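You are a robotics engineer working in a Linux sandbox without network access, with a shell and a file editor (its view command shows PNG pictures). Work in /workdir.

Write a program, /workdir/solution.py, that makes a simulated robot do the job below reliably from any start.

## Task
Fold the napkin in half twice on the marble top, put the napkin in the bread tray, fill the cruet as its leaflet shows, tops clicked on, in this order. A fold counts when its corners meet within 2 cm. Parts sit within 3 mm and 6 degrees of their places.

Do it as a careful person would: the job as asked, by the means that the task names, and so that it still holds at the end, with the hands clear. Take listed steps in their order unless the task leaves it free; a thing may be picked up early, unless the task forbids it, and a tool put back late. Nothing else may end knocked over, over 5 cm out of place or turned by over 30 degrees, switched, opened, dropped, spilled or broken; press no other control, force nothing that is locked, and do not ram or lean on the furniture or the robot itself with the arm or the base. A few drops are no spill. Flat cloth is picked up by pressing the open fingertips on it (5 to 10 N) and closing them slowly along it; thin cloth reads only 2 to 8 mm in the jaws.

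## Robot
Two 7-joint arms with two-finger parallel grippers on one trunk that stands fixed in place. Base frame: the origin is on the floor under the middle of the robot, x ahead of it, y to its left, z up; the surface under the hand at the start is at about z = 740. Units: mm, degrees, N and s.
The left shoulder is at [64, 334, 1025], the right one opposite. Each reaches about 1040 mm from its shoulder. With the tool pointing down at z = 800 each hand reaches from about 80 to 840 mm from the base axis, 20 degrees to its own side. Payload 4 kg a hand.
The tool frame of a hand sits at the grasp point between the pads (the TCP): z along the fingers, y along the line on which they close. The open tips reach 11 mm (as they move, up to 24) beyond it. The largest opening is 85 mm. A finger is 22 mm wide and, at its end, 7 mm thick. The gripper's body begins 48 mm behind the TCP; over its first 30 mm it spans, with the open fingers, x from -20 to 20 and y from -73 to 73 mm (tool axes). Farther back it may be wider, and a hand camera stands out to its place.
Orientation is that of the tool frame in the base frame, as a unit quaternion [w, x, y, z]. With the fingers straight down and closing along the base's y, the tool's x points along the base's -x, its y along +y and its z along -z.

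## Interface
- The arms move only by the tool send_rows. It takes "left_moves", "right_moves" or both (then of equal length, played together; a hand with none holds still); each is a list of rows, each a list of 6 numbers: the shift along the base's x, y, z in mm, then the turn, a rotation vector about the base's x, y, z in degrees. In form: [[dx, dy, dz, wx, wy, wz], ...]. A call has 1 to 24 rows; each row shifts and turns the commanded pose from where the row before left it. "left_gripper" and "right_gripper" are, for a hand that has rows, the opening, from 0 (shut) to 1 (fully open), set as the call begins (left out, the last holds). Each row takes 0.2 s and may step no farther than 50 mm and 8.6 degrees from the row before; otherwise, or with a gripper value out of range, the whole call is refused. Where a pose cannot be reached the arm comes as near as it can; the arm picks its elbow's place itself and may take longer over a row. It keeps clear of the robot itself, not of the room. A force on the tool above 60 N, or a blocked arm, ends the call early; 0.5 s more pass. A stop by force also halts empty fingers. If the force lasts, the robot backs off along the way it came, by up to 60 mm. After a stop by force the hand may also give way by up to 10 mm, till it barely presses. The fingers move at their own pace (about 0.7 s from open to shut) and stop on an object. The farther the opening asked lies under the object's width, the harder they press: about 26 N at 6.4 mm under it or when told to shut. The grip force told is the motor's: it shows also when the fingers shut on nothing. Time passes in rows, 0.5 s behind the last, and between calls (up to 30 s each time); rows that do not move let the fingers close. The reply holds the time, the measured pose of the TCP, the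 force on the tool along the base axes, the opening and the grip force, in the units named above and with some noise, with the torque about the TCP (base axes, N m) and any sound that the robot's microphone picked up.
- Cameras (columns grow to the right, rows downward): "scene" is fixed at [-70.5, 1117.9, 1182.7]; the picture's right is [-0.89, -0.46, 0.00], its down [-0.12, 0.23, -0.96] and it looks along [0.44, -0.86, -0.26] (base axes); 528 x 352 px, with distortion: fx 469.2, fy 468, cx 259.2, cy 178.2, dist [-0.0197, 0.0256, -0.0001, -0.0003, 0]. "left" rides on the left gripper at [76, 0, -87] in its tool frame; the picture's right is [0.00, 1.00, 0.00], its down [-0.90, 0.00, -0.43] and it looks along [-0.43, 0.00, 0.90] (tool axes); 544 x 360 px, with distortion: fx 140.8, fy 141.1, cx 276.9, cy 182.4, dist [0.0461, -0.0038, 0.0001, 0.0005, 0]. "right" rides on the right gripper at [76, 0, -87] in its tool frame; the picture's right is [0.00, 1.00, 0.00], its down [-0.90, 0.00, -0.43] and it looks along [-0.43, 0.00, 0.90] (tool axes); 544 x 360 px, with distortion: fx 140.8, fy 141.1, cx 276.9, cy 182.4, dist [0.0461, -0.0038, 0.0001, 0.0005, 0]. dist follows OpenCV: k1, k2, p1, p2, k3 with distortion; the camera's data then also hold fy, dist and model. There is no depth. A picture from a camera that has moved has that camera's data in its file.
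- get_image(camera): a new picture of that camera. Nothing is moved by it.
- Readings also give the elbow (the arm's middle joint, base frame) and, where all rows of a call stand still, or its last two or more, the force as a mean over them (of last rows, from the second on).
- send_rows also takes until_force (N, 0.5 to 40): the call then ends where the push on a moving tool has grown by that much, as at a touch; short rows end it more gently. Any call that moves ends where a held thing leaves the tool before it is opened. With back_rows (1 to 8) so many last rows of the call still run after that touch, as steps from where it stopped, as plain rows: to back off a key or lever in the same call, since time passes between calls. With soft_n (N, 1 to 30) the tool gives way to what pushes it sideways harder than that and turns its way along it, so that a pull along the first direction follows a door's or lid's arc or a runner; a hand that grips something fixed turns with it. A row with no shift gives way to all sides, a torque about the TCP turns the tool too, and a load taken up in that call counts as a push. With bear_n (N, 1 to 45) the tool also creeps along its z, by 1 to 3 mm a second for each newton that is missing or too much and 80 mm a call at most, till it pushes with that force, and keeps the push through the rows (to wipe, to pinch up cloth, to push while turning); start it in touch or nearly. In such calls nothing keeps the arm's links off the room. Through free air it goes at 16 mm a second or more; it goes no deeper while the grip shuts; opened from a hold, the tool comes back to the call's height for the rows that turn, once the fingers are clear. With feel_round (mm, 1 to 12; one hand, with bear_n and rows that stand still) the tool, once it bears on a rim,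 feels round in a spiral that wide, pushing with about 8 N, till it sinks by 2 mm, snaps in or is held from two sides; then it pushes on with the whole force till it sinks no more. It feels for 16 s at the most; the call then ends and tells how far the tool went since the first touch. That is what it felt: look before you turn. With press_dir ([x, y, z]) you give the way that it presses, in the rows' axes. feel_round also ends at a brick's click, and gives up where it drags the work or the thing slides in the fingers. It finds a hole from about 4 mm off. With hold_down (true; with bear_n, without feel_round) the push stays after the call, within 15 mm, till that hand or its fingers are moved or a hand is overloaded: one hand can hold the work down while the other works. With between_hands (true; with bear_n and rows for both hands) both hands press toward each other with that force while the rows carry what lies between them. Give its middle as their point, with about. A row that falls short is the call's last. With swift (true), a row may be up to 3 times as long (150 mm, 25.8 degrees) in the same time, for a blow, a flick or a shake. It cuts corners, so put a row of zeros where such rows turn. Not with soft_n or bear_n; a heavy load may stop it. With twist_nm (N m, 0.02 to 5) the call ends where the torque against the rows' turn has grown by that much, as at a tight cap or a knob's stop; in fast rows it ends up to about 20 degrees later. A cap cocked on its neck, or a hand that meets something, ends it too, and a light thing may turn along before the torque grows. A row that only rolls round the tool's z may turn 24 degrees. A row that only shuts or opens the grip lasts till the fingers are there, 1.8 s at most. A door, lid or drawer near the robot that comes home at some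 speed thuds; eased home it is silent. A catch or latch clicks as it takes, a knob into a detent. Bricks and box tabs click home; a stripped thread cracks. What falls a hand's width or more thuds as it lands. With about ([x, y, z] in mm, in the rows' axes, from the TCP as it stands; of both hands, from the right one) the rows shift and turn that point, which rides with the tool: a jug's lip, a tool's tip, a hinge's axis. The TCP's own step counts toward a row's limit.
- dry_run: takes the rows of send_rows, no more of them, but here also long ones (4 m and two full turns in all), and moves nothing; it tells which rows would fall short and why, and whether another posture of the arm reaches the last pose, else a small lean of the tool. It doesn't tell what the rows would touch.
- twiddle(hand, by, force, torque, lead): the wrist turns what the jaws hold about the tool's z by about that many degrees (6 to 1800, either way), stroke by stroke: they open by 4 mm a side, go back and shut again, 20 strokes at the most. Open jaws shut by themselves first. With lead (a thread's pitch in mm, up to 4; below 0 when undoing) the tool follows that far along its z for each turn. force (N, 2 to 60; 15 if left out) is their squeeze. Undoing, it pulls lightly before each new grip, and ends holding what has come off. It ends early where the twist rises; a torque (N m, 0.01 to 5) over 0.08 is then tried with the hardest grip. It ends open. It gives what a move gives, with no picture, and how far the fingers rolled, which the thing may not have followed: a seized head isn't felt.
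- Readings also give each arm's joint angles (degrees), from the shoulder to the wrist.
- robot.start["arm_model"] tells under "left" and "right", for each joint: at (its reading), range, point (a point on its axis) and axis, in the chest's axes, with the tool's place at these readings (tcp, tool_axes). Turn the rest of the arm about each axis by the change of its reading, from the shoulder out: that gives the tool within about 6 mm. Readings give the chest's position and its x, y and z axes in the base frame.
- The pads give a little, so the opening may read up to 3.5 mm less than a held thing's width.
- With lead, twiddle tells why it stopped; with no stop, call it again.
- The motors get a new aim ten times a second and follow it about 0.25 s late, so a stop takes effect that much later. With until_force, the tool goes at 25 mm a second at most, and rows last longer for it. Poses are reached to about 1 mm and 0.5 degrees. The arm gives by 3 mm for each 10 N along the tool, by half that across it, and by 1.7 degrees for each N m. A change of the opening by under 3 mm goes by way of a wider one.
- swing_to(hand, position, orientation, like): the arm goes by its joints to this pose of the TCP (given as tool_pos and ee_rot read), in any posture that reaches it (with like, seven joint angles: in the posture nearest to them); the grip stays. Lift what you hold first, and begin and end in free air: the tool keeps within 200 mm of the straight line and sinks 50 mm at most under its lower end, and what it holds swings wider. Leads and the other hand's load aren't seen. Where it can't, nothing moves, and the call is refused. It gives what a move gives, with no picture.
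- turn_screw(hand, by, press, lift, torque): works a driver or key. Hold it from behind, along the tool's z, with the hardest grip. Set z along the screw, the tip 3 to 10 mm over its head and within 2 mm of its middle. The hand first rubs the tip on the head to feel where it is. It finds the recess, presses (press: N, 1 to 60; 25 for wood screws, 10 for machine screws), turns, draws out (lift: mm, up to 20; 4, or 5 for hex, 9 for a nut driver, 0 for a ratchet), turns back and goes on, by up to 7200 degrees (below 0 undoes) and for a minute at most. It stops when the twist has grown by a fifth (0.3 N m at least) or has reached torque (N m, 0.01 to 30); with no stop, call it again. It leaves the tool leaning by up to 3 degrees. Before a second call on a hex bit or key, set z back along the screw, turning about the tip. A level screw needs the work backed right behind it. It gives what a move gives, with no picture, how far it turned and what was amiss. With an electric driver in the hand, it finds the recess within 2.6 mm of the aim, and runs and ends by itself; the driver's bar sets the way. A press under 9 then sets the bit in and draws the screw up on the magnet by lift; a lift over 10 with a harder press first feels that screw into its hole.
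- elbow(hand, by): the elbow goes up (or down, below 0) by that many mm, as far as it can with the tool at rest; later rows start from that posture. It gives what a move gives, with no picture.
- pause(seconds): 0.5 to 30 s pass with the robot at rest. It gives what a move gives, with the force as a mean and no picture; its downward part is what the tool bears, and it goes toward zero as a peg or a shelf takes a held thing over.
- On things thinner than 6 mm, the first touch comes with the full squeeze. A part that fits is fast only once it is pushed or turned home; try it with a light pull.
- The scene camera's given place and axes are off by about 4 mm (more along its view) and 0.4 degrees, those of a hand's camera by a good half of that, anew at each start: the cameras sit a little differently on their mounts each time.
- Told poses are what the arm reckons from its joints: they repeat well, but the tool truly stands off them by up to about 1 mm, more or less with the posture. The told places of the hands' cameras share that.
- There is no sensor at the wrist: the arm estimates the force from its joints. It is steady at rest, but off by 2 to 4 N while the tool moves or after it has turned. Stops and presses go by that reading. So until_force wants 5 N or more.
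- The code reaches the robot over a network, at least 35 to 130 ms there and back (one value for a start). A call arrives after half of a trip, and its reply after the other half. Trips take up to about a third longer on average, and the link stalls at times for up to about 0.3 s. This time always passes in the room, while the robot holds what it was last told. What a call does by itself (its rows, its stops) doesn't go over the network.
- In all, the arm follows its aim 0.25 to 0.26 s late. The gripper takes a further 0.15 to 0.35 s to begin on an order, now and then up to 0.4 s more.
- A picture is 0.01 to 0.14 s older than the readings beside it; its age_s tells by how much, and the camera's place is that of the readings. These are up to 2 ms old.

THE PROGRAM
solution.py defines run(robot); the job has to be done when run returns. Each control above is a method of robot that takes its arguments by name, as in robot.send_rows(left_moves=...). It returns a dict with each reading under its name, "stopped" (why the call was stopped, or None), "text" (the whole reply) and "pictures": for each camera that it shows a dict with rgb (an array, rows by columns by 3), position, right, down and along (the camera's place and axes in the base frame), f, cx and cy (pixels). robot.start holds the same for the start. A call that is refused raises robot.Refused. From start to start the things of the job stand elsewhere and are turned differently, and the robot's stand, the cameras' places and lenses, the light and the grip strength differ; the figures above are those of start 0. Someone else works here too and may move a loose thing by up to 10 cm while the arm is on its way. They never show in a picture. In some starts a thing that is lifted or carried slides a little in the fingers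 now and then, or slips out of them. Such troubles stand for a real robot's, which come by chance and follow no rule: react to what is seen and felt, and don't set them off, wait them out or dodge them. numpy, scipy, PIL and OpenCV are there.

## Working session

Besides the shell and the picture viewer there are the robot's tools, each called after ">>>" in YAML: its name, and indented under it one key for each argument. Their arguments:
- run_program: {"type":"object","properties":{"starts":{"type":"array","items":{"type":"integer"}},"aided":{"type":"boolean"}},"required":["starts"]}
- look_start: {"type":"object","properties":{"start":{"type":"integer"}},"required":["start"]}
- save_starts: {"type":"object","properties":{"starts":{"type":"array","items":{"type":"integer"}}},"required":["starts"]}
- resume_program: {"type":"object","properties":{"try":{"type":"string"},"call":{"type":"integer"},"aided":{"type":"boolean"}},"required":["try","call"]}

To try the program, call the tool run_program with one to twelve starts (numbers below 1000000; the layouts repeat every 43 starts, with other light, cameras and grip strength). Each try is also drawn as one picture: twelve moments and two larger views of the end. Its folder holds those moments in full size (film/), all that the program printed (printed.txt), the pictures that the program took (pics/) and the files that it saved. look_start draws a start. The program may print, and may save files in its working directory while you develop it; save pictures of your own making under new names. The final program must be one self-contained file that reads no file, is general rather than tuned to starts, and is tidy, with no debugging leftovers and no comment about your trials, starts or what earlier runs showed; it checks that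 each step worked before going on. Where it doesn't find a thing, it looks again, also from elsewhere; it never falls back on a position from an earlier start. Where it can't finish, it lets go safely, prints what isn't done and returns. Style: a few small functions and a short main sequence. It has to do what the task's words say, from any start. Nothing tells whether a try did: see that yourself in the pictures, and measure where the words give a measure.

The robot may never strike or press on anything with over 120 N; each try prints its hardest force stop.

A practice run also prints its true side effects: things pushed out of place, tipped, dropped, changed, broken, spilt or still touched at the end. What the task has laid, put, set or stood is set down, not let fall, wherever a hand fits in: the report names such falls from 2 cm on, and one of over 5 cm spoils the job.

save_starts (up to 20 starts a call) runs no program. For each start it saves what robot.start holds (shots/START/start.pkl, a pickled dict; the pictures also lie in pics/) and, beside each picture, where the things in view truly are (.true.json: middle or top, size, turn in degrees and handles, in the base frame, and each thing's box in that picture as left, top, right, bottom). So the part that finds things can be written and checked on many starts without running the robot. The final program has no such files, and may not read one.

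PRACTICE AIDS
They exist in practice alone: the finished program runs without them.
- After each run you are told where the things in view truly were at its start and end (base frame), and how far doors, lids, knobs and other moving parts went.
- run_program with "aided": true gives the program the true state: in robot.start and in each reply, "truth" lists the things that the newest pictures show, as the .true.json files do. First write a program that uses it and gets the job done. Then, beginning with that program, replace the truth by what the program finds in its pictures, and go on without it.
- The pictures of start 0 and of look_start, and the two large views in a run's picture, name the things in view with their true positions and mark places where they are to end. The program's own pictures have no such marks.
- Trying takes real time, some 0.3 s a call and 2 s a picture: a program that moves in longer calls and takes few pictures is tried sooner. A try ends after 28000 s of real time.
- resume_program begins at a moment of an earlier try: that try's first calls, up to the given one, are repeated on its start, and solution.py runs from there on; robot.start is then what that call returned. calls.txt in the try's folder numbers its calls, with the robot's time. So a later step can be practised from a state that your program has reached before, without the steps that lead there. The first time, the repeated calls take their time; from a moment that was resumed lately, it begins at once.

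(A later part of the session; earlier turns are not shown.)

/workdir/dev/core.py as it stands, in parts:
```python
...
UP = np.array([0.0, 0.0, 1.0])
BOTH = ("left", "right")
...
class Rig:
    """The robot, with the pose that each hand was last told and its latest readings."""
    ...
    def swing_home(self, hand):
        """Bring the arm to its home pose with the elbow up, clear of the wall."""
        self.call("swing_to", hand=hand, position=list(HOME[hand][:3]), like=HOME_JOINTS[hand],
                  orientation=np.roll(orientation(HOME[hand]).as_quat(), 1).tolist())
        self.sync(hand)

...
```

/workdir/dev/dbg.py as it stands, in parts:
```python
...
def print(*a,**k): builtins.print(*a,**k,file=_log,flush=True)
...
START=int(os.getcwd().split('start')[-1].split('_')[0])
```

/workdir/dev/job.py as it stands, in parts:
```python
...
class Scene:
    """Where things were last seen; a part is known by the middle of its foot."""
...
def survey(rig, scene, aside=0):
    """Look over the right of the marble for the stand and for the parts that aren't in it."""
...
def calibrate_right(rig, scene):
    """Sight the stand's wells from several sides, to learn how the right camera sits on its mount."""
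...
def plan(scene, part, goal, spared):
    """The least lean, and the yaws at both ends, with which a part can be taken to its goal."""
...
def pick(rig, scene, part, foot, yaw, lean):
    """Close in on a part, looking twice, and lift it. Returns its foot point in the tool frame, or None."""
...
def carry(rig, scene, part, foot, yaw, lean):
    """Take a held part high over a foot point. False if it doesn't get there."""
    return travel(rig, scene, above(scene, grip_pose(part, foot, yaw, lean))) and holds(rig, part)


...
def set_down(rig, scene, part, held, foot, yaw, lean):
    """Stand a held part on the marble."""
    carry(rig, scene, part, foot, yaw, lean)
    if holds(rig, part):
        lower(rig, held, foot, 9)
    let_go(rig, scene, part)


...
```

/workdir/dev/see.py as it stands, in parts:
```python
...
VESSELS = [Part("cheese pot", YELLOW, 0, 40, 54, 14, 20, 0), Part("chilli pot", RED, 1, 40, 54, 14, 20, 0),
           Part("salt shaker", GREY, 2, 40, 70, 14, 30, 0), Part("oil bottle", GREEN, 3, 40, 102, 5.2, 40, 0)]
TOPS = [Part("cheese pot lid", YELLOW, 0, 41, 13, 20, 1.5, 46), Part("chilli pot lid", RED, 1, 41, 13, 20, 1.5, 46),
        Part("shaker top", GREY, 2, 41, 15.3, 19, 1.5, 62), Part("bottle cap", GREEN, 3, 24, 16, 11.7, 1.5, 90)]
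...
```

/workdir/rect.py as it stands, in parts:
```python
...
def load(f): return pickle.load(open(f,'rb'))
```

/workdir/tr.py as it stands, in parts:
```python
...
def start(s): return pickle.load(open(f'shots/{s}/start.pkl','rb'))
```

```bash
cd /workdir; cat dev/job.py
```

```text
# ---------------------------------------------------------------- the scene

@lru_cache
def hand_points(gap):
    return np.vstack([box_points(box, 12 if box[2][0] > -150 else 30) for box in hand_boxes(gap)])


class Scene:
    """Where things were last seen; a part is known by the middle of its foot."""

    def __init__(self, rig):
        views = [rig.picture(hand) for hand in BOTH]
        self.front, self.wall = find_marble(views[0])
        self.wells = find_wells(views[1:], (self.front + 320, self.wall + 200), (120, 130))
        self.napkin, self.napkin_turn = outline(find_cloth(views))
        self.loose, self.seated = {}, {}

    def open_ground(self, spot):
        """The nearest place where the right hand can turn any way."""
        return np.array([np.clip(spot[0], self.front + 165, 580), max(spot[1], self.wall + 135), TRAVEL])

    def in_stand(self, points):
        """How far points lie outside the stand's outline."""
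        sides = (self.wells[[2, 1], :2] - self.wells[0, :2]) / 66
        return abs((points[..., :2] - self.wells[:, :2].mean(0)) @ sides.T).max(-1) - STAND_SIDE / 2

    def room(self, pose, gap, spared=None):
        """The least distance from the right hand at this pose to what it must not touch, or to the end of its reach."""
        points = pose[:3] + orientation(pose).apply(hand_points(gap))
        x, y, z = points.T
        sill = np.max([y - self.wall - 50, x - self.front - 60, 997 - z, z - 1050], axis=0)
        leaflet = 0.8 * (self.front + LEAFLET_FOOT - x) + 0.58 * (z - TABLE)
        stand = np.maximum(self.in_stand(points), z - STAND_TOP) + 9
        gaps = [y - self.wall - 3, sill, leaflet, stand, [spare_reach("right", pose)]]
        for part, foot in [*self.loose.items(), *self.seated.items()]:
            if part not in (spared or ()):
                radius = np.where(z > foot[2] + 85, 12, part.width / 2)
                gaps.append(np.maximum(distance(points, foot) - radius, z - foot[2] - part.height))
        return min(np.min(gap) for gap in gaps)


def travel(rig, scene, goal, **options):
    """Take the right hand over everything to a pose, by way of open ground if the straight way is tight."""
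    stops = [np.r_[rig.aim["right"][:2], max(TRAVEL, rig.aim["right"][2]), rig.aim["right"][3:]], np.array(goal, float)]
    if any(scene.room(pose, 60) < 3 for pose in np.linspace(*stops, 25)[1:-1]):
        stops[1:1] = [np.r_[scene.open_ground(pose), pose[3:]] for pose in stops]
    for pose in stops:
        if not np.allclose(pose, rig.aim["right"], atol=1.5) and rig.go("right", pose, **options):
            return False
    return True


def survey(rig, scene, aside=0):
    """Look over the right of the marble for the stand and for the parts that aren't in it."""
    views = []
    for x, y in ((60, 120), (200, 120), (340, 120), (340, 290), (200, 290), (60, 290)):
        pose = within_reach("right", (scene.front + x - aside, scene.wall + y + aside, 900, -180, 0))
        rig.go("right", pose) if views else travel(rig, scene, pose, gap=85)
        views.append(rig.picture("right"))
    wells = find_wells(views, (scene.front + 280, scene.wall + 230), (170, 200))
    if wells is not None and distance(wells, scene.wells).max() > 3:
        scene.seated = {part: foot + (wells - scene.wells)[part.well] for part, foot in scene.seated.items()}
        scene.wells = wells
    scene.loose = {}
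    for part in [*scene.seated, *(part for part in VESSELS + TOPS if part not in scene.seated)]:
        if part not in scene.seated:
            points, scores = match(views, part, np.array([scene.front + 240, scene.wall + 290, TABLE]), (230, 270), 1.5)
            for foot in scene.loose.values():
                scores[distance(points, foot) < 30] = 0
            spot, score = best_cell(points, scores * (scene.in_stand(points) > 8))
            if score < SURE:
                continue
            scene.loose[part] = np.r_[spot, TABLE]
        blot_out(views, part, {**scene.loose, **scene.seated}[part])


def calibrate_right(rig, scene):
    """Sight the stand's wells from several sides, to learn how the right camera sits on its mount."""
    if scene.wells is None:
        rig.go("right", (scene.front + 200, scene.wall + 220, 980, -180, 0))
        scene.wells = find_wells([rig.picture("right")], (scene.front + 280, scene.wall + 230), (130, 160))
    if scene.wells is None:
        raise GiveUp("the cruet stand is not in sight")
    x, y, _ = scene.wells.mean(0)
    x, y, views = min(x, 700), max(y, scene.wall + 135), []
    for pose in ((x, y, 890, -90, 0), (x, y, 890, -270, 0), (x - 90, y, 890, -180, 0), (x, y, 930, -180, 0)):
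        rig.go("right", within_reach("right", pose))
        views.append(rig.picture("right"))
    sightings = [np.array([np.full(3, np.nan) if spot is None else spot + WELL.height * UP
                           for spot in (pinpoint(view, WELL, well, 16) for well in scene.wells)]) for view in views]
    rig.camera_error["right"] = calibrate(views, sightings)
    wells = find_wells([corrected(view, rig.camera_error["right"]) for view in views], scene.wells.mean(0), 110)
    scene.wells = scene.wells if wells is None else wells


# ---------------------------------------------------------------- handling the cruet's parts

OPENING, CLEAR = 16, 860


def grip_pose(part, foot, yaw, lean):
    """The pose in which the hand holds a part that stands upright on this foot point."""
    tilt = np.radians(lean)
    pad = foot + UP * (part.grip + 8 * np.cos(tilt) + 11 * abs(np.sin(tilt)))
    return np.r_[pad - orientation((0, 0, 0, yaw, lean)).apply(UP * (tip_length(part.width) - 8)), yaw, lean]


def above(scene, pose):
    """The pose high over this one, drawn back for the camera to see past the hand, or to miss the window sill."""
    back = 2.2 * pose[4] if pose[4] > 0 or pose[0] < scene.front + 160 else 0
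    return np.r_[pose[:2] + back * heading(pose[3]), TRAVEL, pose[3:]]


def best_yaw(scene, part, foot, lean, spared):
    """The room round the hand, and the yaw that gives it, for holding a part at this foot point."""
    middle, gap, choices = bearing(foot - SHOULDER["right"]) - 180, part.width + OPENING, []
    for yaw in range(int(middle) - 135, -44, 5):
        pose = grip_pose(part, foot, yaw, lean)
        way = [pose, *np.linspace(np.r_[pose[:2], CLEAR, yaw, lean], above(scene, pose), 3)]
        room = min(scene.room(step, gap, spared) for step in way)
        choices.append((min(room, 20) - abs(yaw + 150) / 80, room, yaw))
    return max(choices)[1:]


def plan(scene, part, goal, spared):
    """The least lean, and the yaws at both ends, with which a part can be taken to its goal."""
    choices = []
    for lean in (0, -8, 8, -15, 15, -22, 22, -28, 28):
        (room, yaw), (goal_room, goal_yaw) = (best_yaw(scene, part, foot, lean, spared)
                                              for foot in (scene.loose[part], goal))
        choices.append((min(room, goal_room), lean, yaw, goal_yaw))
        if choices[-1][0] > 4:
            break
    return max(choices)[1:]


def descend(rig, pose):
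    """Bring the right hand over a pose and down to it. False if it touches anything."""
    return not (rig.go("right", np.r_[pose[:2], max(pose[2], min(rig.aim["right"][2], 900))], step=25)
                or rig.level(["right"], pose[2], step=5, until_force=12))


def withdraw(rig, scene):
    """Lift the right hand out from among the parts."""
    top = above(scene, rig.aim["right"])
    return not (rig.level(["right"], max(CLEAR, rig.aim["right"][2]), step=20) or rig.go("right", top, step=25))


def holds(rig, part):
    return abs(rig.gap("right") - part.width) < 5


def pick(rig, scene, part, foot, yaw, lean):
    """Close in on a part, looking twice, and lift it. Returns its foot point in the tool frame, or None."""
    travel(rig, scene, above(scene, grip_pose(part, foot, yaw, lean)), gap=part.width + OPENING)
    for rise in (part.height - part.grip + 12, 0):
        foot = pinpoint(rig.picture("right"), part, foot)
        if foot is None or not descend(rig, grip_pose(part, foot + rise * UP, yaw, lean)):
            return None
    held = rig.rotation("right").inv().apply(foot - rig.position("right")) * [1, 0, 1]
    rig.shift(["right"], rows=4, gap=0)
    return held if holds(rig, part) and withdraw(rig, scene) and holds(rig, part) else None


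def carry(rig, scene, part, foot, yaw, lean):
    """Take a held part high over a foot point. False if it doesn't get there."""
    return travel(rig, scene, above(scene, grip_pose(part, foot, yaw, lean))) and holds(rig, part)


def offset(rig, point, spot):
    """From a spot to a point that rides with the right tool."""
    return rig.position("right") + rig.rotation("right").apply(point) - spot


def lower(rig, point, spot, force):
    """Lower a point that rides with the tool straight onto a spot, till it pushes. False if it is stopped far above."""
    if not descend(rig, np.r_[spot + 28 * UP - orientation(rig.aim["right"]).apply(point)]):
        return False
    rig.shift(["right"], np.clip(-offset(rig, point, spot)[:2], -6, 6), rows=2)
    rig.shift(["right"], rise=-32 - 0.6 * force, step=2.3, until_force=force)
    return True


def let_go(rig, scene, part):
    rig.shift(["right"], rows=3, gap=part.width + OPENING)
    if rig.aim["right"][2] < TRAVEL - 5:
        withdraw(rig, scene)


def set_down(rig, scene, part, held, foot, yaw, lean):
    """Stand a held part on the marble."""
    carry(rig, scene, part, foot, yaw, lean)
    if holds(rig, part):
        lower(rig, held, foot, 9)
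    let_go(rig, scene, part)


def sight(rig, scene, part):
    """The foot point where a held part belongs in the stand, as seen now, or None."""
    spot = pinpoint(rig.picture("right"), WELL if part in VESSELS else VESSELS[part.well], scene.wells[part.well])
    return None if spot is None else spot + part.seat * UP


def insert(rig, part, held, foot):
    """Set a held part on its seat, feeling round for the way in. True if it has gone in."""
    snaps = rig.snaps
    if not lower(rig, held, foot, 6):
        return False
    if part in TOPS or offset(rig, held, foot)[2] > 4:
        rig.shift(["right"], rows=2, feel_round=4, bear_n=22 if part in TOPS else 10, press_dir=[0, 0, -1])
    return rig.snaps > snaps or offset(rig, held, foot)[2] < (4 if part in TOPS else 9)


def press(rig, part, foot):
    """Press a top home with the shut fingertips. True if it is down."""
    tips, top = tip_length(0) * UP, foot + UP * (part.height + 11 * abs(np.sin(np.radians(rig.aim["right"][4]))))
    rig.shift(["right"], rows=3, gap=0)
    down = lower(rig, tips, top, 30) and abs(offset(rig, tips, top)[2]) < 4
    rig.shift(["right"], rise=20, rows=2)
    return down


def fit(rig, scene, part):
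    """One try at putting a vessel in its well, or a top on its vessel. If it fails, the part is put back."""
    origin, seat, snaps = scene.loose[part], scene.wells[part.well] + part.seat * UP, rig.snaps
    lean, yaw, seat_yaw = plan(scene, part, seat, (part, VESSELS[part.well]))
    held = pick(rig, scene, part, origin, yaw, lean)
    foot = sight(rig, scene, part) if held is not None and carry(rig, scene, part, seat, seat_yaw, lean) else None
    if foot is not None and insert(rig, part, held, foot):
        let_go(rig, scene, part)
        if part in VESSELS or rig.snaps > snaps or press(rig, part, foot):
            scene.seated[part] = foot
            del scene.loose[part]
            return True
        held = pick(rig, scene, part, foot + 4 * UP, seat_yaw, lean)
    if held is None:
        let_go(rig, scene, part)
    else:
        set_down(rig, scene, part, held, origin, yaw, lean)
    return False


def fill_cruet(rig, scene):
    survey(rig, scene)
    for part in VESSELS + TOPS:
        for attempt in range(6):
            if part in scene.loose and fit(rig, scene, part):
                break
            survey(rig, scene, 12 * attempt)
        else:
            raise GiveUp("the " + part.name + " is not in its place")
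    travel(rig, scene, HOME["right"])


def park(rig, scene, part):
    """Stand a part on free ground, away from the napkin."""
    points = grid((scene.front + 230, scene.wall + 220), (170, 130), TABLE, 10)
    free = np.min([scene.in_stand(points) + 20, scene.napkin[:, 1].min() - points[..., 1],
                   *(distance(points, foot) for foot in scene.loose.values())], axis=0)
    goal = np.r_[best_cell(points, np.minimum(free, 85) - distance(points, scene.loose[part]) / 20)[0], TABLE]
    lean, yaw, goal_yaw = plan(scene, part, goal, [part])
    held = pick(rig, scene, part, scene.loose[part], yaw, lean)
    if held is None:
        let_go(rig, scene, part)
    else:
        set_down(rig, scene, part, held, goal, goal_yaw, lean)


# ---------------------------------------------------------------- the napkin

# A fold pinches an edge with these hands, each that far in from its side, and carries it to the opposite edge.
Fold = namedtuple("Fold", "turn hands gap inset press short aside release sweep_gap sweep_height")
FOLDS = (Fold(0, {"left": 58, "right": 58}, 38, 14, 739.1, 26, 0, 771, 20, 747),
         Fold(-90, {"left": 70}, 42, 17, 737.1, 33, 5, 775, 22, 751))
INWARD = {"left": -1, "right": 1}


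def overview(rig, scene, hand):
    """Look down on the whole napkin."""
    for _ in range(3):
        middle = scene.napkin.mean(0)
        rig.go(hand, within_reach(hand, (middle[0], middle[1] - 60, 980, -90, 0)), gap=85)
        view = rig.picture(hand)
        scene.napkin, scene.napkin_turn = outline(find_cloth([view]), scene.napkin_turn)
        if distance(scene.napkin.mean(0), middle) < 25:
            break
    return view


def calibrate_left(rig, scene):
    """Compare the napkin's corners as both cameras see them, to learn how the left one sits."""
    known, view = scene.napkin, overview(rig, scene, "left")
    if distance(known, scene.napkin).max() < 20:
        rig.camera_error["left"] = calibrate([view], [np.c_[scene.napkin, [TABLE + 2] * 4]], known)
        scene.napkin = known


def needed_pull(scene):
    """How far the napkin must be drawn in during the first fold, for both arms to reach its far right corner."""
    ahead, left = heading(scene.napkin_turn), heading(scene.napkin_turn + 90)
    for pull in range(0, 120, 10):
        spot = scene.napkin[3] - (55 + pull) * ahead + 55 * left
        if min(spare_reach("right", np.r_[spot + 16 * ahead, 800, 0, 0]),
               spare_reach("left", np.r_[spot - 70 * ahead, 800, 0, 0])) > 5:
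            break
    return pull


def clear_napkin(rig, scene):
    """Move away the vessels that stand on the napkin or where the hands will be."""
    for attempt in range(6):
        sides = np.array([heading(scene.napkin_turn), heading(scene.napkin_turn + 90)])
        margin = np.array([max(50, needed_pull(scene)), 6]) + 20
        in_way = [part for part in VESSELS if part in scene.loose
                  and all(sides @ (scene.loose[part][:2] - scene.napkin[2]) > -margin)]
        if not in_way:
            return
        park(rig, scene, in_way[0])
        survey(rig, scene, 10 * attempt)
        travel(rig, scene, HOME["right"])
        overview(rig, scene, "right")
    raise GiveUp("the napkin is not clear")


def hover(rig, scene, poses_for):
    """Bring hands over the napkin till they are where its corners, as seen from there, want them."""
    for _ in range(3):
        poses = poses_for(scene.napkin)
        rig.move({hand: within_reach(hand, pose) for hand, pose in poses.items()})
        before, cloth = scene.napkin, find_cloth([rig.picture(hand) for hand in poses])
        scene.napkin = np.array([corner(cloth, scene.napkin_turn + quarter) for quarter in range(0, 360, 90)])
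        if distance(before, scene.napkin).min() < 12:
            break
    return poses_for(scene.napkin)


def pinch(rig, poses, gap, press, steps):
    """Press the open fingertips on the cloth, shut them along it and lift a little. True if each hand has it."""
    rig.move({hand: np.r_[pose[:2], 870, pose[3:]] for hand, pose in poses.items()}, gap=gap)
    rig.level(poses, 768 + tip_length(gap))
    if rig.level(poses, 747 + tip_length(gap), step=5, until_force=12):
        return False
    for opening in np.linspace(gap, 0, steps + 1):
        rig.level(poses, press + tip_length(opening), rows=3 if opening in (gap, 0) or steps > 3 else 2, gap=opening)
    rig.shift(poses, rows=2)
    left = heading(poses["left"][3] + 180) * (len(poses) - 1)
    rig.move({hand: rig.aim[hand][:3] + np.r_[-6 * INWARD[hand] * left, 20] for hand in poses}, rows=3)
    return all(rig.gap(hand) > 0.9 for hand in poses)


def fold(rig, scene, way, pull=0):
    """Fold the napkin in half."""
    turn = scene.napkin_turn + way.turn
    along, left = heading(turn), heading(turn + 90)
    insets = dict(way.hands)

    def pinches(corners):
        near = dict(zip(BOTH, np.roll(corners, -way.turn // 90, axis=0)[1:3]))
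        return {hand: np.r_[near[hand] + way.inset * along + INWARD[hand] * inset * left, TRAVEL, turn - 90, 0]
                for hand, inset in insets.items()}

    for attempt in range(4):
        if pinch(rig, hover(rig, scene, pinches), way.gap, way.press, 3):
            break
        if rig.state["stopped"] and "right" in insets:
            insets["right"] += 22
        rig.shift(insets, rows=3, gap=way.gap)
        rig.level(insets, TRAVEL)
    else:
        raise GiveUp("the napkin can't be pinched")
    rig.shift(insets, rise=110, step=15)
    if pull:
        rig.shift(insets, -pull * along, step=12)
    cloth = find_cloth([rig.picture(hand) for hand in insets])
    cloth = cloth[(cloth - rig.aim["left"][:2]) @ along > 90]
    far = {"left": corner(cloth, turn), "right": corner(cloth, turn - 90)}
    goals = {hand: far[hand] + (INWARD[hand] * inset + way.aside) * left - way.short * along
             for hand, inset in insets.items()}
    if len(goals) == 2:
        spread = ((goals["left"] - goals["right"]) @ left - distance(*(rig.aim[hand] for hand in BOTH))) / 2
        goals = {hand: goal + INWARD[hand] * spread * left for hand, goal in goals.items()}
    lay_down(rig, goals, way.release)
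    sweep(rig, insets, 42 * along, way.sweep_gap, way.sweep_height)
    rig.level(insets, 900)


def lay_down(rig, goals, z):
    share = np.arange(1, 17)[:, None] / 16
    forward, down = np.sin(share * np.pi / 2), (1 - np.cos(share * np.pi)) / 2
    rig.follow({hand: rig.aim[hand] + forward * np.r_[goal - rig.aim[hand][:2], 0, 0, 0]
                + down * np.r_[0, 0, z - rig.aim[hand][2], 0, 0] for hand, goal in goals.items()})


def sweep(rig, hands, way, gap, height):
    """Let go, and stroke the cloth's edge flat with the fingertips."""
    rig.shift(hands, rows=3, gap=gap)
    rig.level(hands, height + tip_length(gap), rows=2)
    rig.shift(hands, way, rows=8)
    rig.shift(hands, rise=30, rows=3)


def find_tray(rig, scene):
    """Look for the tray, and again from straight above it."""
    spot, reach = (scene.front + 260, 290), (200, 130)
    for attempt in range(4):
        rig.go("left", within_reach("left", (spot[0], spot[1] - 70, 1000, -90, 0)), gap=85)
        found, score, turn = find_square([rig.picture("left")], spot, reach, TRAY_TOP, TRAY_SIDE, ORANGE)
        if score > SURE and distance(found, spot) < 25:
            return found, turn
        spot = found if score > SURE else (scene.front + 160 + 100 * attempt, 290)
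    raise GiveUp("the bread tray is not in sight")


PATH = ((-150, 860), (-100, 830), (62, 800), (82, 773))


def put_in_tray(rig, scene):
    """Draw the napkin by its closed corner over the rim, along a diagonal of the tray."""
    middle, turn = find_tray(rig, scene)
    inset = 18

    def pinches(corners):
        return {"left": np.r_[corners[1] - inset * heading(scene.napkin_turn + 135), TRAVEL, scene.napkin_turn - 45, 0]}

    for attempt in range(4):
        if pinch(rig, hover(rig, scene, pinches), 64, 736, 4):
            break
        rig.shift(["left"], rows=3, gap=64)
        rig.level(["left"], TRAVEL)
    else:
        raise GiveUp("the folded napkin can't be pinched")
    rig.shift(["left"], rise=80, step=15)
    diagonal = (turn + 45) % 90 + 90 * (middle[0] < scene.napkin[:, 0].mean() + 30 and middle[0] < 620)
    diagonal += 90 * (diagonal < 20) - 90 * (diagonal > 165)
    lean = 0
    for along, z in PATH:
        pose = np.r_[middle + along * heading(diagonal), z, diagonal - 180, lean]
        while spare_reach("left", pose) < 5 and pose[4] < 25:
            pose[4] = lean = lean + 2
        rig.go("left", pose, step=12)
    rig.shift(["left"], rows=3, gap=30)
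    rig.shift(["left"], rise=60, rows=3)
    scene.napkin = middle + (scene.napkin - scene.napkin.mean(0))


# ---------------------------------------------------------------- the job

def run(robot):
    rig = Rig(robot)
    try:
        for hand in BOTH:
            rig.swing_home(hand)
        scene = Scene(rig)
        calibrate_right(rig, scene)
        survey(rig, scene)
        travel(rig, scene, HOME["right"])
        overview(rig, scene, "right")
        clear_napkin(rig, scene)
        rig.go("right", HOME["right"])
        calibrate_left(rig, scene)
        rig.go("left", (rig.aim["left"][0], scene.napkin[1, 1]))
        for way, pull in zip(FOLDS, (needed_pull(scene), 0)):
            fold(rig, scene, way, pull)
            rig.go("right", HOME["right"])
            overview(rig, scene, "left")
        put_in_tray(rig, scene)
        overview(rig, scene, "left")
        rig.go("left", HOME["left"])
        fill_cruet(rig, scene)
    except GiveUp as reason:
        print("Not done:", reason)
```

```bash
cd /workdir; cat dev/dbg.py; cat ds.py; cat tr.py; cat mk.py; ls; ls runs | tail -30
```

```text
# ---- dev hooks
import pickle,time,functools,os,builtins
_log=open('log.txt','w')
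def print(*a,**k): builtins.print(*a,**k,file=_log,flush=True)
np.set_printoptions(precision=1,suppress=True,linewidth=200)
T={}; _n=[0]; RG=[None]
_call,_pic,_init=Rig.call,Rig.picture,Rig.__init__
def note(r):
    for t in r.get('truth') or []: T[t['name']]=t
def call(s,c,**k):
    r=_call(s,c,**k); note(r)
    if r['stopped'] and 'as was asked' not in r['stopped'] and 'it sank' not in r['stopped']: print('  #STOP',r['clock'],r['stopped'][8:130],r['right_tool_pos'])
    for l in r['text'].split('\n'):
        if not l.startswith(('left','right','clock','chest','truth','stop','hardest','head pan')): print('  #TXT',r['clock'],l[:200])
    return r
def pic(s,h):
    v=_pic(s,h); _n[0]+=1
    pickle.dump(({k:x for k,x in v.items() if k not in('tone','free')},dict(T),h,s.state['clock']),open(f'p{_n[0]:03d}.pkl','wb'))
    return v
class _R:
    def __init__(s,r): s.r=r; s.start=r.start; s.Refused=r.Refused
    def __getattr__(s,n): return getattr(s.r,n)
    def get_image(s,**k): r=s.r.get_image(**k); note(r); return r
def init(s,robot): _init(s,_R(robot)); note(robot.start); RG[0]=s
Rig.call,Rig.picture,Rig.__init__=call,pic,init
def after(name):
    def deco(f):
        g=globals()[name]
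        def w(*a,**k):
            r=g(*a,**k)
            try: f(r,*a,**k)
            except Exception as e: print('  #dbg',name,repr(e))
            return r
        globals()[name]=w
    return deco
def now(): return '%3d p%02d'%(RG[0].state['clock'],_n[0])
def tc(n): return np.array(T[n]['centre']) if n in T else np.full(3,np.nan)
def own(): return np.array(T['napkin']['own_corners'])
def naperr(turn,pairs):
    if 'napkin' not in T: return ''
    c=own(); M=np.array([np.r_[heading(turn),0],np.r_[heading(turn+90),0],UP])
    return [np.round(M@(c[i]-c[j])).astype(int).tolist() for i,j in pairs],'max',int(max(np.linalg.norm(c[i]-c[j]) for i,j in (pairs if len(pairs)==2 else [(i,j) for i in range(4) for j in range(i)]))),T['napkin']['top_z'],T['napkin']['lies_open']
P4=((1,2),(0,2),(3,2))
@after('calibrate')
def _(r,views,sightings,known=None): print(now(),'cal',np.round(r,2).tolist(),'nan',int(np.isnan(sightings).sum()/3))
@after('survey')
def _(r,rig,scene,aside=0): print(now(),'survey',[('%.1f'%distance(scene.loose[p],tc(p.name)) if p in scene.loose else p.name) for p in VESSELS+TOPS if p not in scene.seated],'stand %.1f'%distance(scene.wells.mean(0),tc('cruet stand')))
@after('overview')
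def _(r,rig,scene,hand): print(now(),'overview',hand,'sides',distance(scene.napkin,np.roll(scene.napkin,-1,0)),'turn %.1f'%scene.napkin_turn)
@after('pinch')
def _(r,rig,poses,*a): print(now(),'pinch',r,[rig.gap(h) for h in poses])
@after('fold')
def _(r,rig,scene,way,pull=0): print(now(),'FOLD pull',pull,*naperr(scene.napkin_turn,((0,3),(1,2)) if way.turn==0 else P4))
@after('put_in_tray')
def _(r,rig,scene): print(now(),'TRAY',rig.aim['left'][3:],*naperr(rig.aim['left'][3]+45,P4),'off',tc('napkin')[:2]-tc('bread tray')[:2])
@after('find_tray')
def _(r,rig,scene): print(now(),'tray',r[0]-tc('bread tray')[:2],(r[1]-T['tray']['yaw']+45)%90-45 if T else '')
@after('plan')
def _(r,scene,part,goal,spared): print(now(),'plan',part.name,r,'room %.0f %.0f'%(best_yaw(scene,part,scene.loose[part],r[0],spared)[0],best_yaw(scene,part,goal,r[0],spared)[0]))
@after('pinpoint')
def _(r,view,part,foot,reach=8):
    if reach<10: print('     pin',part.name,'%.2f'%match([view],part,foot,reach,.4)[1].max(),None if r is None else (r[:2]-foot[:2],(r-tc(part.name))[:2] if part.name in T else ''))
@after('pick')
def _(r,rig,scene,part,*a): PART[0]=part; print(now(),'pick',r,rig.gap('right'),*inhand(rig,part))
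PART=[None]
def inhand(rig,part):
    if part.name not in T: return ''
    t=T[part.name]; return 'true',rig.rotation('right').inv().apply(tc(part.name)-t['size'][2]/2*UP-rig.position('right')),t['tilt']
@after('sight')
def _(r,rig,scene,part): print(now(),'sight',*inhand(rig,part))
@after('lower')
def _(r,rig,point,spot,force): print(now(),'lower',r,force,offset(rig,point,spot),rig.state['right_contact_force'],*inhand(rig,PART[0]))
@after('insert')
def _(r,rig,part,held,foot): print(now(),'insert',r,offset(rig,held,foot),*inhand(rig,part))
@after('press')
def _(r,rig,part,foot): t=T[part.name]; print(now(),'PRESS',r,t['foot_top_z'],t['tilt'])
@after('let_go')
def _(r,rig,scene,part):
    if part.name in T: t=T[part.name]; print(now(),'LEFT',part.name,t['centre'],t['foot_top_z'],t['tilt'])
@after('fit')
def _(r,rig,scene,part): print(now(),'FIT',part.name,r)
START=int(os.getcwd().split('start')[-1].split('_')[0])
import pickle,glob,numpy as np,cv2
exec(open('dev/core.py').read())
np.set_printoptions(precision=1,suppress=True,linewidth=200)
def loadrun(R):
    L=[pickle.load(open(f,'rb')) for f in sorted(glob.glob(R+'/p*.pkl'))]
    return [l[0] for l in L],L[-1][1]
def runs(pat): return sorted(glob.glob('runs/'+pat),key=lambda r:(r[:8],int(r.split('start')[1])))
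def tile(ims,nc,out='v/a.png'):
    ims=list(ims); h=max(i.shape[0] for i in ims); w=max(i.shape[1] for i in ims)
    ims=[np.pad(i,((0,h-i.shape[0]),(0,w-i.shape[1]),(0,0))) for i in ims]; ims+=[ims[0]*0]*(-len(ims)%nc)
    cv2.imwrite(out,np.vstack([np.hstack(ims[i:i+nc]) for i in range(0,len(ims),nc)])[...,::-1])
NAMES=['cheese pot','chilli pot','salt shaker','oil bottle','cheese pot lid','chilli pot lid','shaker top','bottle cap']
def use(*fs):
    import sys
    g=sys._getframe(1).f_globals
    for f in fs: exec(compile(open('dev/'+f+'.py').read(),f+'.py','exec'),g)
def show(im): return np.clip(255*(im/np.percentile(im,99.5))**0.8,0,255).astype(np.uint8)
def pics(R): return [pickle.load(open(f,'rb')) for f in sorted(glob.glob(R+'/p*.pkl'))]
def surveys(prepare,corrected,pats=('023_*','024_*')):
    X=np.load('v/cal.npy'); seen=set()
    for pat in pats:
        for R in runs(pat):
            s=R.split('start')[1]
            if s in seen: continue
            seen.add(s); L=pics(R)
            k=[int(l.split()[1][1:]) for l in open(R+('/log.txt' if glob.glob(R+'/log.txt') else '/printed.txt')) if ' survey ' in l][0]
            yield R[5:],[prepare(l[0]) for l in L[k-6:k]],L[k-1][1]
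    for i,R in enumerate(runs('021*')):
        if R.split('start')[1] in seen: continue
        V,T=loadrun(R); yield R[5:],[prepare(corrected(v,X[i])) for v in V[3:]],T
import json,glob,pickle,numpy as np
def truth(s):
    T={}
    for c in ['scene','right','left']:
        for t in json.load(open(f'shots/{s}/pics/000_{c}.true.json'))['things']:
            T[t['name']]=t
    return T
def start(s): return pickle.load(open(f'shots/{s}/start.pkl','rb'))
import sys
open('solution.py','w').write('\n\n'.join(open('dev/'+f+'.py').read().rstrip('\n')+'\n' for f in sys.argv[1:]))
dev
ds.py
last.sh
lay.py
m2.py
mk.py
mont.py
pics
pr.sh
rect.py
runs
shots
solution.py
start0
t1.py
t10.py
t11.py
t2.py
t3.py
t4.py
t5.py
t6.py
t7.py
t8.py
t9.py
ta.py
tb.py
tc.py
td.py
te.py
tr.py
up.py
v
var.sh
021_start5
021_start8
022_start10
023_start23
023_start38
023_start4
024_start0
024_start1
024_start12
024_start13
024_start14
024_start17
024_start2
024_start3
024_start38
024_start6
024_start7
024_start9
025_start10
025_start11
025_start12
025_start15
025_start19
025_start2
025_start21
025_start25
025_start5
025_start7
025_start8
025_start9
```

```bash
cd /workdir; for s in 8 19; do echo == $s; cut -c1-210 runs/025_start$s/log.txt | sed -n '1,200p' | grep -v overview | tail -45; done
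```

```text
== 8
     pin cheese pot 0.43 (array([1.3, 1.6]), array([0.7, 1.2]))
228 p37 pick [ 1.1 -0.  42. ] 39.5 true [-0.3 -0.4 41.8] 0
     pin well 0.80 (array([-0.4,  0.6]), '')
230 p38 sight true [-0.6 -0.2 42.1] 0
240 p38 lower True 6 [ 0.3 -0.7 -0.1] [-0.6, -0.4, 0.8] true [-0.5  0.2 41.9] 0
240 p38 insert True [ 0.3 -0.7 -0.1] true [-0.5  0.2 41.9] 0
244 p38 LEFT cheese pot [703.0, -378.0, 773.0] [746.0, 800.0] 0
244 p38 FIT cheese pot True
244 p38 plan chilli pot (-28, -118, -262) room 9 6
     pin chilli pot 0.57 (array([-1.9, -0.9]), array([0.1, 0.6]))
250 p39 pick None 56.8 true [ 69.2   0.6 146.2] 0
253 p39 LEFT chilli pot [458.0, -504.0, 767.0] [740.0, 794.0] 0
253 p39 FIT chilli pot False
264 p45 survey ['0.5', '0.0', '0.5', '1.8', '1.4', '1.4', '0.7'] stand 1.6
264 p45 plan chilli pot (-28, -118, -262) room 9 7
     pin chilli pot 0.58 (array([0.2, 1.2]), array([0.7, 1.2]))
274 p46 pick None 56.5 true [ 65.    0.1 139.1] 0
278 p46 LEFT chilli pot [458.0, -504.0, 767.0] [740.0, 794.0] 0
278 p46 FIT chilli pot False
288 p52 survey ['1.6', '0.0', '0.5', '0.5', '1.4', '0.7', '1.1'] stand 1.6
288 p52 plan chilli pot (-28, -118, -262) room 9 7
     pin chilli pot 0.57 (array([-0.2, -1.5]), array([0.3, 0. ]))
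299 p53 pick None 56.5 true [ 67.5  -2.  149.7] 0
302 p53 LEFT chilli pot [458.0, -504.0, 767.0] [740.0, 794.0] 0
302 p53 FIT chilli pot False
312 p59 survey ['1.6', '1.5', '2.0', '1.0', '1.4', '0.7', '2.1'] stand 1.6
312 p59 plan chilli pot (-28, -118, -262) room 9 6
     pin chilli pot 0.56 (array([-0.3, -1.4]), array([0.2, 0.1]))
323 p60 pick None 56.5 true [ 69.   -2.7 148.3] 0
326 p60 LEFT chilli pot [458.0, -504.0, 767.0] [740.0, 794.0] 0
326 p60 FIT chilli pot False
336 p66 survey ['2.5', '0.0', '2.0', '1.0', '1.1', '0.7', '2.1'] stand 1.6
336 p66 plan chilli pot (-28, -118, -262) room 9 6
     pin chilli pot 0.62 (array([-1.1, -1.8]), array([ 0.9, -0.3]))
347 p67 pick None 56.5 true [ 67.6  -1.8 146.9] 0
350 p67 LEFT chilli pot [458.0, -504.0, 767.0] [740.0, 794.0] 0
350 p67 FIT chilli pot False
360 p73 survey ['2.5', '0.0', '0.5', '1.0', '1.4', '0.7', '2.2'] stand 1.6
360 p73 plan chilli pot (-28, -118, -262) room 9 7
     pin chilli pot 0.57 (array([-1.6, -1.3]), array([0.4, 0.2]))
371 p74 pick None 56.5 true [ 67.4   0.1 140. ] 0
374 p74 LEFT chilli pot [458.0, -504.0, 767.0] [740.0, 794.0] 0
374 p74 FIT chilli pot False
384 p80 survey ['1.6', '1.5', '2.5', '1.0', '1.1', '1.4', '1.1'] stand 1.6
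Not done: the chilli pot is not in its place
== 19
146 p26 pinch True [2.2, 2.2]
163 p28 FOLD pull 110 [[1, -1, 0], [-2, 1, 4]] max 4 754.0 0.51
191 p31 pinch True [3.6]
204 p32 FOLD pull 0 [[-2, 1, 1], [2, -2, 4], [5, 6, 3]] max 8 758.0 0.27
213 p35 tray [-1.  1.] 0.0
235 p36 pinch True [3.2]
253 p36 TRAY [-37.   0.] [[-17, -8, 0], [-15, -3, 1], [-12, 6, 2]] max 18 778.0 0.24 off [-2.  2.]
270 p43 survey ['2.5', '1.5', '1.1', '1.8', '1.1', '1.6', '1.6', '1.8'] stand 2.0
270 p43 plan cheese pot (-15, -143, -140) room 1 16
     pin cheese pot 0.40 (array([-0.6,  0.3]), array([-2.6, -1.2]))
280 p44 pick None 56.5 true [ 42.2  -0.5 157.4] 0
283 p44 LEFT cheese pot [455.0, -426.0, 767.0] [740.0, 794.0] 0
283 p44 FIT cheese pot False
297 p50 survey ['2.5', '1.5', '1.4', '1.8', '1.1', '1.6', '1.6', '1.8'] stand 2.0
297 p50 plan cheese pot (-15, -143, -140) room 1 16
     pin cheese pot 0.36 (array([0.3, 0.8]), array([-1.7, -0.7]))
307 p51 pick None 56.5 true [ 39.5   1.8 153.8] 0
311 p51 LEFT cheese pot [455.0, -426.0, 767.0] [740.0, 794.0] 0
311 p51 FIT cheese pot False
323 p57 survey ['2.0', '0.0', '1.1', '1.0', '1.1', '1.6', '2.0', '1.8'] stand 2.0
323 p57 plan cheese pot (-15, -143, -140) room 1 16
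     pin cheese pot 0.44 (array([-0.2, -0. ]), array([-2.2, -0. ]))
333 p58 pick None 56.5 true [ 37.6   0.6 160. ] 0
337 p58 LEFT cheese pot [455.0, -426.0, 767.0] [740.0, 794.0] 0
337 p58 FIT cheese pot False
348 p64 survey ['1.6', '0.0', '1.4', '1.0', '1.1', '1.6', '2.0', '1.8'] stand 0.0
348 p64 plan cheese pot (-15, -143, -140) room 1 16
     pin cheese pot 0.37 (array([-1.5,  1.6]), array([-2. ,  0.1]))
359 p65 pick None 56.5 true [ 38.1   0.8 161.9] 0
362 p65 LEFT cheese pot [455.0, -426.0, 767.0] [740.0, 794.0] 0
362 p65 FIT cheese pot False
373 p71 survey ['0.5', '0.0', '1.4', '1.0', '1.1', '1.6', '2.5', '1.8'] stand 0.0
373 p71 plan cheese pot (-15, -143, -140) room 1 16
     pin cheese pot 0.39 (array([-1.1, -0.2]), array([-1.6, -0.2]))
383 p72 pick None 56.5 true [ 39.2  -2.2 160.9] 0
386 p72 LEFT cheese pot [455.0, -426.0, 767.0] [740.0, 794.0] 0
386 p72 FIT cheese pot False
397 p78 survey ['1.6', '1.5', '1.4', '1.0', '1.1', '1.6', '2.5', '3.2'] stand 0.0
397 p78 plan cheese pot (-15, -143, -140) room 1 16
     pin cheese pot 0.43 (array([-1.3,  1.4]), array([-1.8, -0.1]))
407 p79 pick None 56.5 true [ 39.5  -0.7 161.3] 0
411 p79 LEFT cheese pot [455.0, -426.0, 767.0] [740.0, 794.0] 0
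411 p79 FIT cheese pot False
422 p85 survey ['0.5', '1.5', '1.1', '1.0', '1.1', '1.6', '2.5', '3.2'] stand 0.0
Not done: the cheese pot is not in its place
```

```bash
cd /workdir; ls runs/025_start8 | grep -v pkl; awk '$0 ~ /24[4-9]\.|25[0-3]\./' runs/025_start8/calls.txt | cut -c1-330 | head -20; echo; awk '$0 ~ /27[0-9]\.|28[0-3]\./' runs/025_start19/calls.txt | cut -c1-330 | head; cat runs/025_start8/printed.txt | head
```

```text
calls.txt
film
film.png
log.txt
pics
printed.txt
solution.py
151 244.7 s send_rows
152 247.8 s send_rows
153 247.9 s get_image
154 249.1 s send_rows
155 250.2 s send_rows
156 251.3 s send_rows
157 252.1 s send_rows
158 253.4 s send_rows

157 270.6 s send_rows
158 270.7 s get_image
159 276.6 s send_rows
160 278.4 s send_rows
161 278.5 s get_image
162 279.6 s send_rows
163 280.7 s send_rows
164 281.9 s send_rows
165 282.7 s send_rows
166 283.8 s send_rows
```

```bash
cd /workdir; for s in 7 10; do echo == $s; cut -c1-210 runs/025_start$s/log.txt | grep -v -e overview -e 'pinch' | awk '/plan cheese pot \(/{f=1} f' | head -62; done
```

```text
== 7
202 p33 plan cheese pot (0, -151, -149) room 42 16
     pin cheese pot 0.37 (array([ 0.3, -0.4]), array([-0.2,  0.1]))
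     pin cheese pot 0.55 (array([ 0.3, -0. ]), array([0. , 0.1]))
222 p35 pick [-0.4 -0.  42.1] 40.0 true [ 0.1 -0.6 42.3] 0
     pin well 0.76 (array([0.3, 0.5]), '')
224 p36 sight true [ 0.4 -0.9 43. ] 0
233 p36 lower True 6 [-0.1 -0.1  0.3] [-1.1, -1.9, 0.1] true [ 0.4 -0.3 42.4] 0
233 p36 insert True [-0.1 -0.1  0.3] true [ 0.4 -0.3 42.4] 0
237 p36 LEFT cheese pot [524.0, -373.0, 773.0] [746.0, 800.0] 0
237 p36 FIT cheese pot True
237 p36 plan chilli pot (0, -148, -126) room 20 16
     pin chilli pot 0.55 (array([-0.4,  0.1]), array([-0.9,  0.6]))
     pin chilli pot 0.00 None
244 p38 pick None 55.7 true [ -2.8 -65.5  87.5] 0
248 p38 LEFT chilli pot [285.0, -297.0, 767.0] [740.0, 794.0] 0
248 p38 FIT chilli pot False
259 p44 survey ['1.8', '0.0', '2.1', '1.1', '2.0', '1.0', '0.7'] stand 0.7
259 p44 plan chilli pot (0, -150, -126) room 22 16
     pin chilli pot 0.58 (array([-1.4, -0.7]), array([0.1, 0.3]))
     pin chilli pot 0.72 (array([1.5, 0. ]), array([1.6, 0.3]))
279 p46 pick [ 0.1 -0.  42.2] 39.6 true [-1.8 -0.3 42.2] 0
     pin well 0.82 (array([0.4, 0.4]), '')
281 p47 sight true [-1.6 -0.3 42.6] 0
291 p47 lower True 6 [-0.4  0.1 -0.2] [-1.5, -1.7, 0.0] true [-1.5  0.1 42. ] 0
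291 p47 insert True [-0.4  0.1 -0.2] true [-1.5  0.1 42. ] 0
295 p47 LEFT chilli pot [528.0, -309.0, 773.0] [746.0, 800.0] 0
295 p47 FIT chilli pot True
295 p47 plan salt shaker (0, -143, -179) room 21 21
     pin salt shaker 0.29 (array([-0.4,  1.3]), array([-0.4,  1.3]))
     pin salt shaker 0.51 (array([ 0.6, -0.6]), array([0.2, 0.7]))
310 p49 pick [-0.5 -0.  52.2] 40.0 true [-1.1 -0.4 52.9] 0
     pin well 0.71 (array([0.5, 0.8]), '')
312 p50 sight true [-1.5 -0.6 52.7] 0
323 p50 lower True 6 [-0.5 -0.3  0.2] [1.2, 0.6, -0.2] true [-1.6 -0.2 52.4] 0
323 p50 insert True [-0.5 -0.3  0.2] true [-1.6 -0.2 52.4] 0
326 p50 LEFT salt shaker [590.0, -378.0, 781.0] [746.0, 816.0] 0
326 p50 FIT salt shaker True
326 p50 plan oil bottle (0, -99, -142) room 20 13
  #STOP 329.2 in row 8 (right hand): the arm was blocked (upper arm on something outside); the commanded pose is now the measured one [519.8, -450.4, 937.0]
  #TXT 329.2 the right upper arm leant on something, up to 28 N
     pin oil bottle 0.94 (array([0.7, 0.3]), array([1.2, 2.3]))
  #TXT 330.7 the right upper arm leant on something, up to 7 N
     pin oil bottle 0.96 (array([-0.3, -1.1]), array([0.9, 1.1]))
  #TXT 336.6 the right forearm leant on something, up to 53 N
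  #STOP 338.6 in row 3 (right hand): the arm was blocked (forearm on something outside); the commanded pose is now the measured one [461.0, -520.6, 811.8]
  #TXT 338.6 the right forearm leant on something, up to 67 N
  #TXT 339.7 the right forearm leant on something, up to 18 N
341 p52 pick [ 0.3 -0.  72.4] 40.0 true [-1.4 -0.4 71.6] 1
     pin well 0.80 (array([0.5, 0.6]), '')
343 p53 sight true [-1.8 -0.7 71.4] 1
353 p53 lower True 6 [ 0.6  0.3 -0.4] [0.3, -1.4, 0.6] true [-1.8 -0.3 72. ] 1
353 p53 insert True [ 0.6  0.3 -0.4] true [-1.8 -0.3 72. ] 1
356 p53 LEFT oil bottle [593.0, -312.0, 797.0] [746.0, 848.0] 0
356 p53 FIT oil bottle True
356 p53 plan cheese pot lid (0, -149, -139) room 23 17
     pin cheese pot lid 0.62 (array([1.7, 0.1]), array([1.2, 1.1]))
     pin cheese pot lid 0.67 (array([0.4, 0.6]), array([1.7, 1.7]))
372 p55 pick [ 0.1 -0.  23.5] 40.7 true [-1.4 -0.  23.2] 0
     pin cheese pot 0.38 (array([0.4, 2.1]), array([0.7, 0.9]))
374 p56 sight true [-1.  -0.  23.1] 0
382 p56 lower True 6 [0.2 0.7 7.4] [-1.2, -0.4, -2.0] true [-2.3 -0.  23.9] 3
  #TXT 388.3 the right tool went since the first touch: [0.3, 0.7, -0.7]
== 10
193 p32 plan cheese pot (0, -164, -152) room 24 16
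     pin cheese pot 0.41 (array([-0.1, -0.4]), array([-0.1, -0.4]))
     pin cheese pot 0.49 (array([ 1.5, -0.1]), array([ 1.4, -0.6]))
211 p34 pick [-1.4  0.  41.9] 40.0 true [-1.8 -0.4 41.6] 0
     pin well 0.79 (array([ 0.7, -0.2]), '')
213 p35 sight true [-2.3  0.1 42.2] 0
223 p35 lower True 6 [-0.4  0.5  0.2] [-0.1, 0.7, 1.6] true [-1.9  0.4 42.1] 0
223 p35 insert True [-0.4  0.5  0.2] true [-1.9  0.4 42.1] 0
227 p35 LEFT cheese pot [577.0, -313.0, 773.0] [746.0, 800.0] 0
227 p35 FIT cheese pot True
227 p35 plan chilli pot (0, -149, -164) room 43 16
     pin chilli pot 0.49 (array([-0.8, -1.4]), array([-1.3, -0.9]))
     pin chilli pot -0.00 None
233 p37 pick None 56.0 true [101.1   1.   88.2] 0
237 p37 LEFT chilli pot [498.0, -220.0, 767.0] [740.0, 794.0] 0
237 p37 FIT chilli pot False
248 p43 survey ['1.1', '0.7', '2.1', '2.5', '1.5', '0.5', '1.0'] stand 1.6
248 p43 plan chilli pot (0, -150, -164) room 38 16
     pin chilli pot 0.46 (array([-0.5, -0.1]), array([-1.5,  0.4]))
     pin chilli pot 0.59 (array([2.5, 0.3]), array([0.9, 0.8]))
268 p45 pick [-0.4  0.  42.2] 39.2 true [-1.5  0.  42.4] 0
     pin well 0.84 (array([ 0.1, -0.5]), '')
270 p46 sight true [-0.8 -0.3 42.1] 0
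280 p46 lower True 6 [0.7 0.  0. ] [-1.8, -0.8, 0.8] true [-1.4 -0.6 42.2] 0
280 p46 insert True [0.7 0.  0. ] true [-1.4 -0.6 42.2] 0
284 p46 LEFT chilli pot [640.0, -331.0, 773.0] [746.0, 800.0] 0
284 p46 FIT chilli pot True
284 p46 plan salt shaker (0, -149, -129) room 48 22
     pin salt shaker 0.25 (array([4.1, 5.4]), array([3.6, 5.9]))
     pin salt shaker 0.47 (array([-2.4, -5.5]), array([1.2, 0.3]))
299 p48 pick [ 0.2  0.  52. ] 40.0 true [-0.4  0.3 51.7] 0
     pin well 0.73 (array([-0.6, -0.4]), '')
301 p49 sight true [-0.4 -0.2 52.1] 0
310 p49 lower True 6 [ 0.4 -0.3  0.1] [-1.4, 0.6, -0.1] true [-0.2 -0.2 52.1] 0
310 p49 insert True [ 0.4 -0.3  0.1] true [-0.2 -0.2 52.1] 0
314 p49 LEFT salt shaker [558.0, -377.0, 781.0] [746.0, 816.0] 0
314 p49 FIT salt shaker True
314 p49 plan oil bottle (0, -152, -151) room 28 13
     pin oil bottle 0.96 (array([ 0.4, -1.3]), array([0.9, 0.7]))
     pin oil bottle 0.96 (array([1.1, 0.4]), array([2. , 1.1]))
327 p51 pick [ 0.5  0.  62.7] 39.5 true [-0.8 -0.1 63.1] 0
     pin well 0.79 (array([-0.8, -1.5]), '')
328 p52 sight true [-1.5  0.4 63. ] 1
337 p52 lower True 6 [0.7 0.4 0.2] [-0.5, -0.4, -1.3] true [-0.7 -0.  62.9] 0
337 p52 insert True [0.7 0.4 0.2] true [-0.7 -0.  62.9] 0
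341 p52 LEFT oil bottle [621.0, -396.0, 797.0] [746.0, 848.0] 0
341 p52 FIT oil bottle True
341 p52 plan cheese pot lid (0, -91, -152) room 7 17
     pin cheese pot lid 0.67 (array([-1.3, -3.7]), array([-0.8, -1.2]))
     pin cheese pot lid 0.69 (array([0.9, 3.4]), array([0.1, 2.2]))
357 p54 pick [-0.3  0.  23.1] 40.9 true [-2.2  0.3 23.4] 0
     pin cheese pot 0.48 (array([-0.3,  0.6]), array([-0.4,  1. ]))
360 p55 sight true [-1.9 -0.2 22.7] 0
368 p55 lower True 6 [ 0.3 -0.2  7.9] [0.6, -0.3, -1.9] true [-2.4 -0.2 23. ] 2
  #TXT 372.2 the right tool went since the first touch: [1.2, 0.4, -23.9]
  #TXT 372.2 heard: snap
372 p55 insert True [  1.3   0.1 -16.5] true [-2.6 -0.   6.6] 0
376 p55 LEFT cheese pot lid [577.0, -313.0, 799.0] [792.0, 806.0] 0
376 p55 FIT cheese pot lid True
376 p55 plan chilli pot lid (-22, -92, -54) room 4 13
     pin chilli pot lid 0.71 (array([-0.3, -2.8]), array([-0.3, -1.3]))
  #STOP 382.0 in row 3 (right hand): the force on the tool passed its limit at 69 N (the readings are from after the stop); the commande [296.9, -533.1, 903.8]
```

```bash
cd /workdir; cat >> dev/dbg.py <<'E'
_tr=open('trace.txt','w'); _call2=Rig.call; _k=[0]
def call2(s,c,**k):
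    r=_call2(s,c,**k)
    h='right' if 'right_moves' in k or k.get('hand')=='right' else 'left'
    builtins.print('%.1f'%r['clock'],c[:5],h[0],len(k.get(h+'_moves',[])),{a:b for a,b in k.items() if not a.endswith(('moves','hand','like','position','orientation'))},np.array(r[h+'_tool_pos']),s.aim.get(h,np.zeros(5))[3:],'F',np.array(r[h+'_contact_force']),'E',np.array(r[h+'_elbow']).astype(int),'J',np.array(r[h+'_joint angles']).astype(int),'g',r[h+'_finger_gap'],(r['stopped'] or '')[:110],file=_tr,flush=True)
    return r
Rig.call=call2
E
cat > dev/x3.py <<'E'
def run(robot):
    rig = Rig(robot)
    try:
        for hand in BOTH:
            rig.swing_home(hand)
        scene = Scene(rig)
        print('front',scene.front,'wall',scene.wall)
        calibrate_right(rig, scene)
        survey(rig, scene)
        want={8:[1],19:[0],7:[2,3],10:[4,5]}[START]
        for i in want:
            part=(VESSELS+TOPS)[i]
            seat=scene.wells[part.well]+part.seat*UP
            lean, yaw, seat_yaw = plan(scene, part, seat, (part, VESSELS[part.well]))
            foot=scene.loose[part]
            print('foot',foot)
            held = pick(rig, scene, part, foot, yaw, lean)
            print(rig.state['text'])
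            if held is None: return
            carry(rig, scene, part, seat, seat_yaw, lean)
            set_down(rig, scene, part, held, foot, yaw, lean)
    except GiveUp as reason:
        print("Not done:", reason)
E
python3 mk.py core see job dbg x3; python3 -c "
import pickle;s=pickle.load(open('shots/0/start.pkl','rb'));print(s.keys());import json;print(json.dumps(s['arm_model']['right']))"
```

```text
dict_keys(['stopped', 'text', 'clock', 'left_tool_pos', 'left_ee_rot', 'left_contact_force', 'left_wrist_torque', 'left_finger_gap', 'left_grasp_force', 'left_joint angles', 'left_elbow', 'right_tool_pos', 'right_ee_rot', 'right_contact_force', 'right_wrist_torque', 'right_finger_gap', 'right_grasp_force', 'right_joint angles', 'right_elbow', 'chest position', 'chest axes', 'pictures', 'arm_model'])
{"at": [118.28, -34.63, 80.88, 92.54, 34.21, 92.98, 142.73], "range": [[-175.0, 175.0], [-126.0, 126.0], [-175.0, 175.0], [2.0, 145.0], [-175.0, 175.0], [-117.0, 117.0], [-175.0, 175.0]], "point": [[60.0, -330.0, -128.4], [64.7, -327.5, 0.0], [127.0, -429.7, 173.1], [180.3, -530.9, 349.8], [342.7, -400.9, 364.5], [426.8, -336.7, 370.2], [426.9, -336.5, 202.7]], "axis": [[0.0, 0.0, 1.0], [-0.8806, -0.4738, 0.0], [-0.2693, 0.5004, -0.8228], [-0.5245, 0.6404, 0.5611], [-0.795, -0.6042, -0.0535], [-0.6051, 0.7962, -0.0004], [-0.0015, -0.0006, 1.0]], "slides": [false, false, false, false, false, false, false], "tcp": [427.1, -336.4, 60.7], "tool_axes": [[-1.0, 0.0006, -0.0015], [0.0006, 1.0, 0.0006], [0.0015, 0.0006, -1.0]]}
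```

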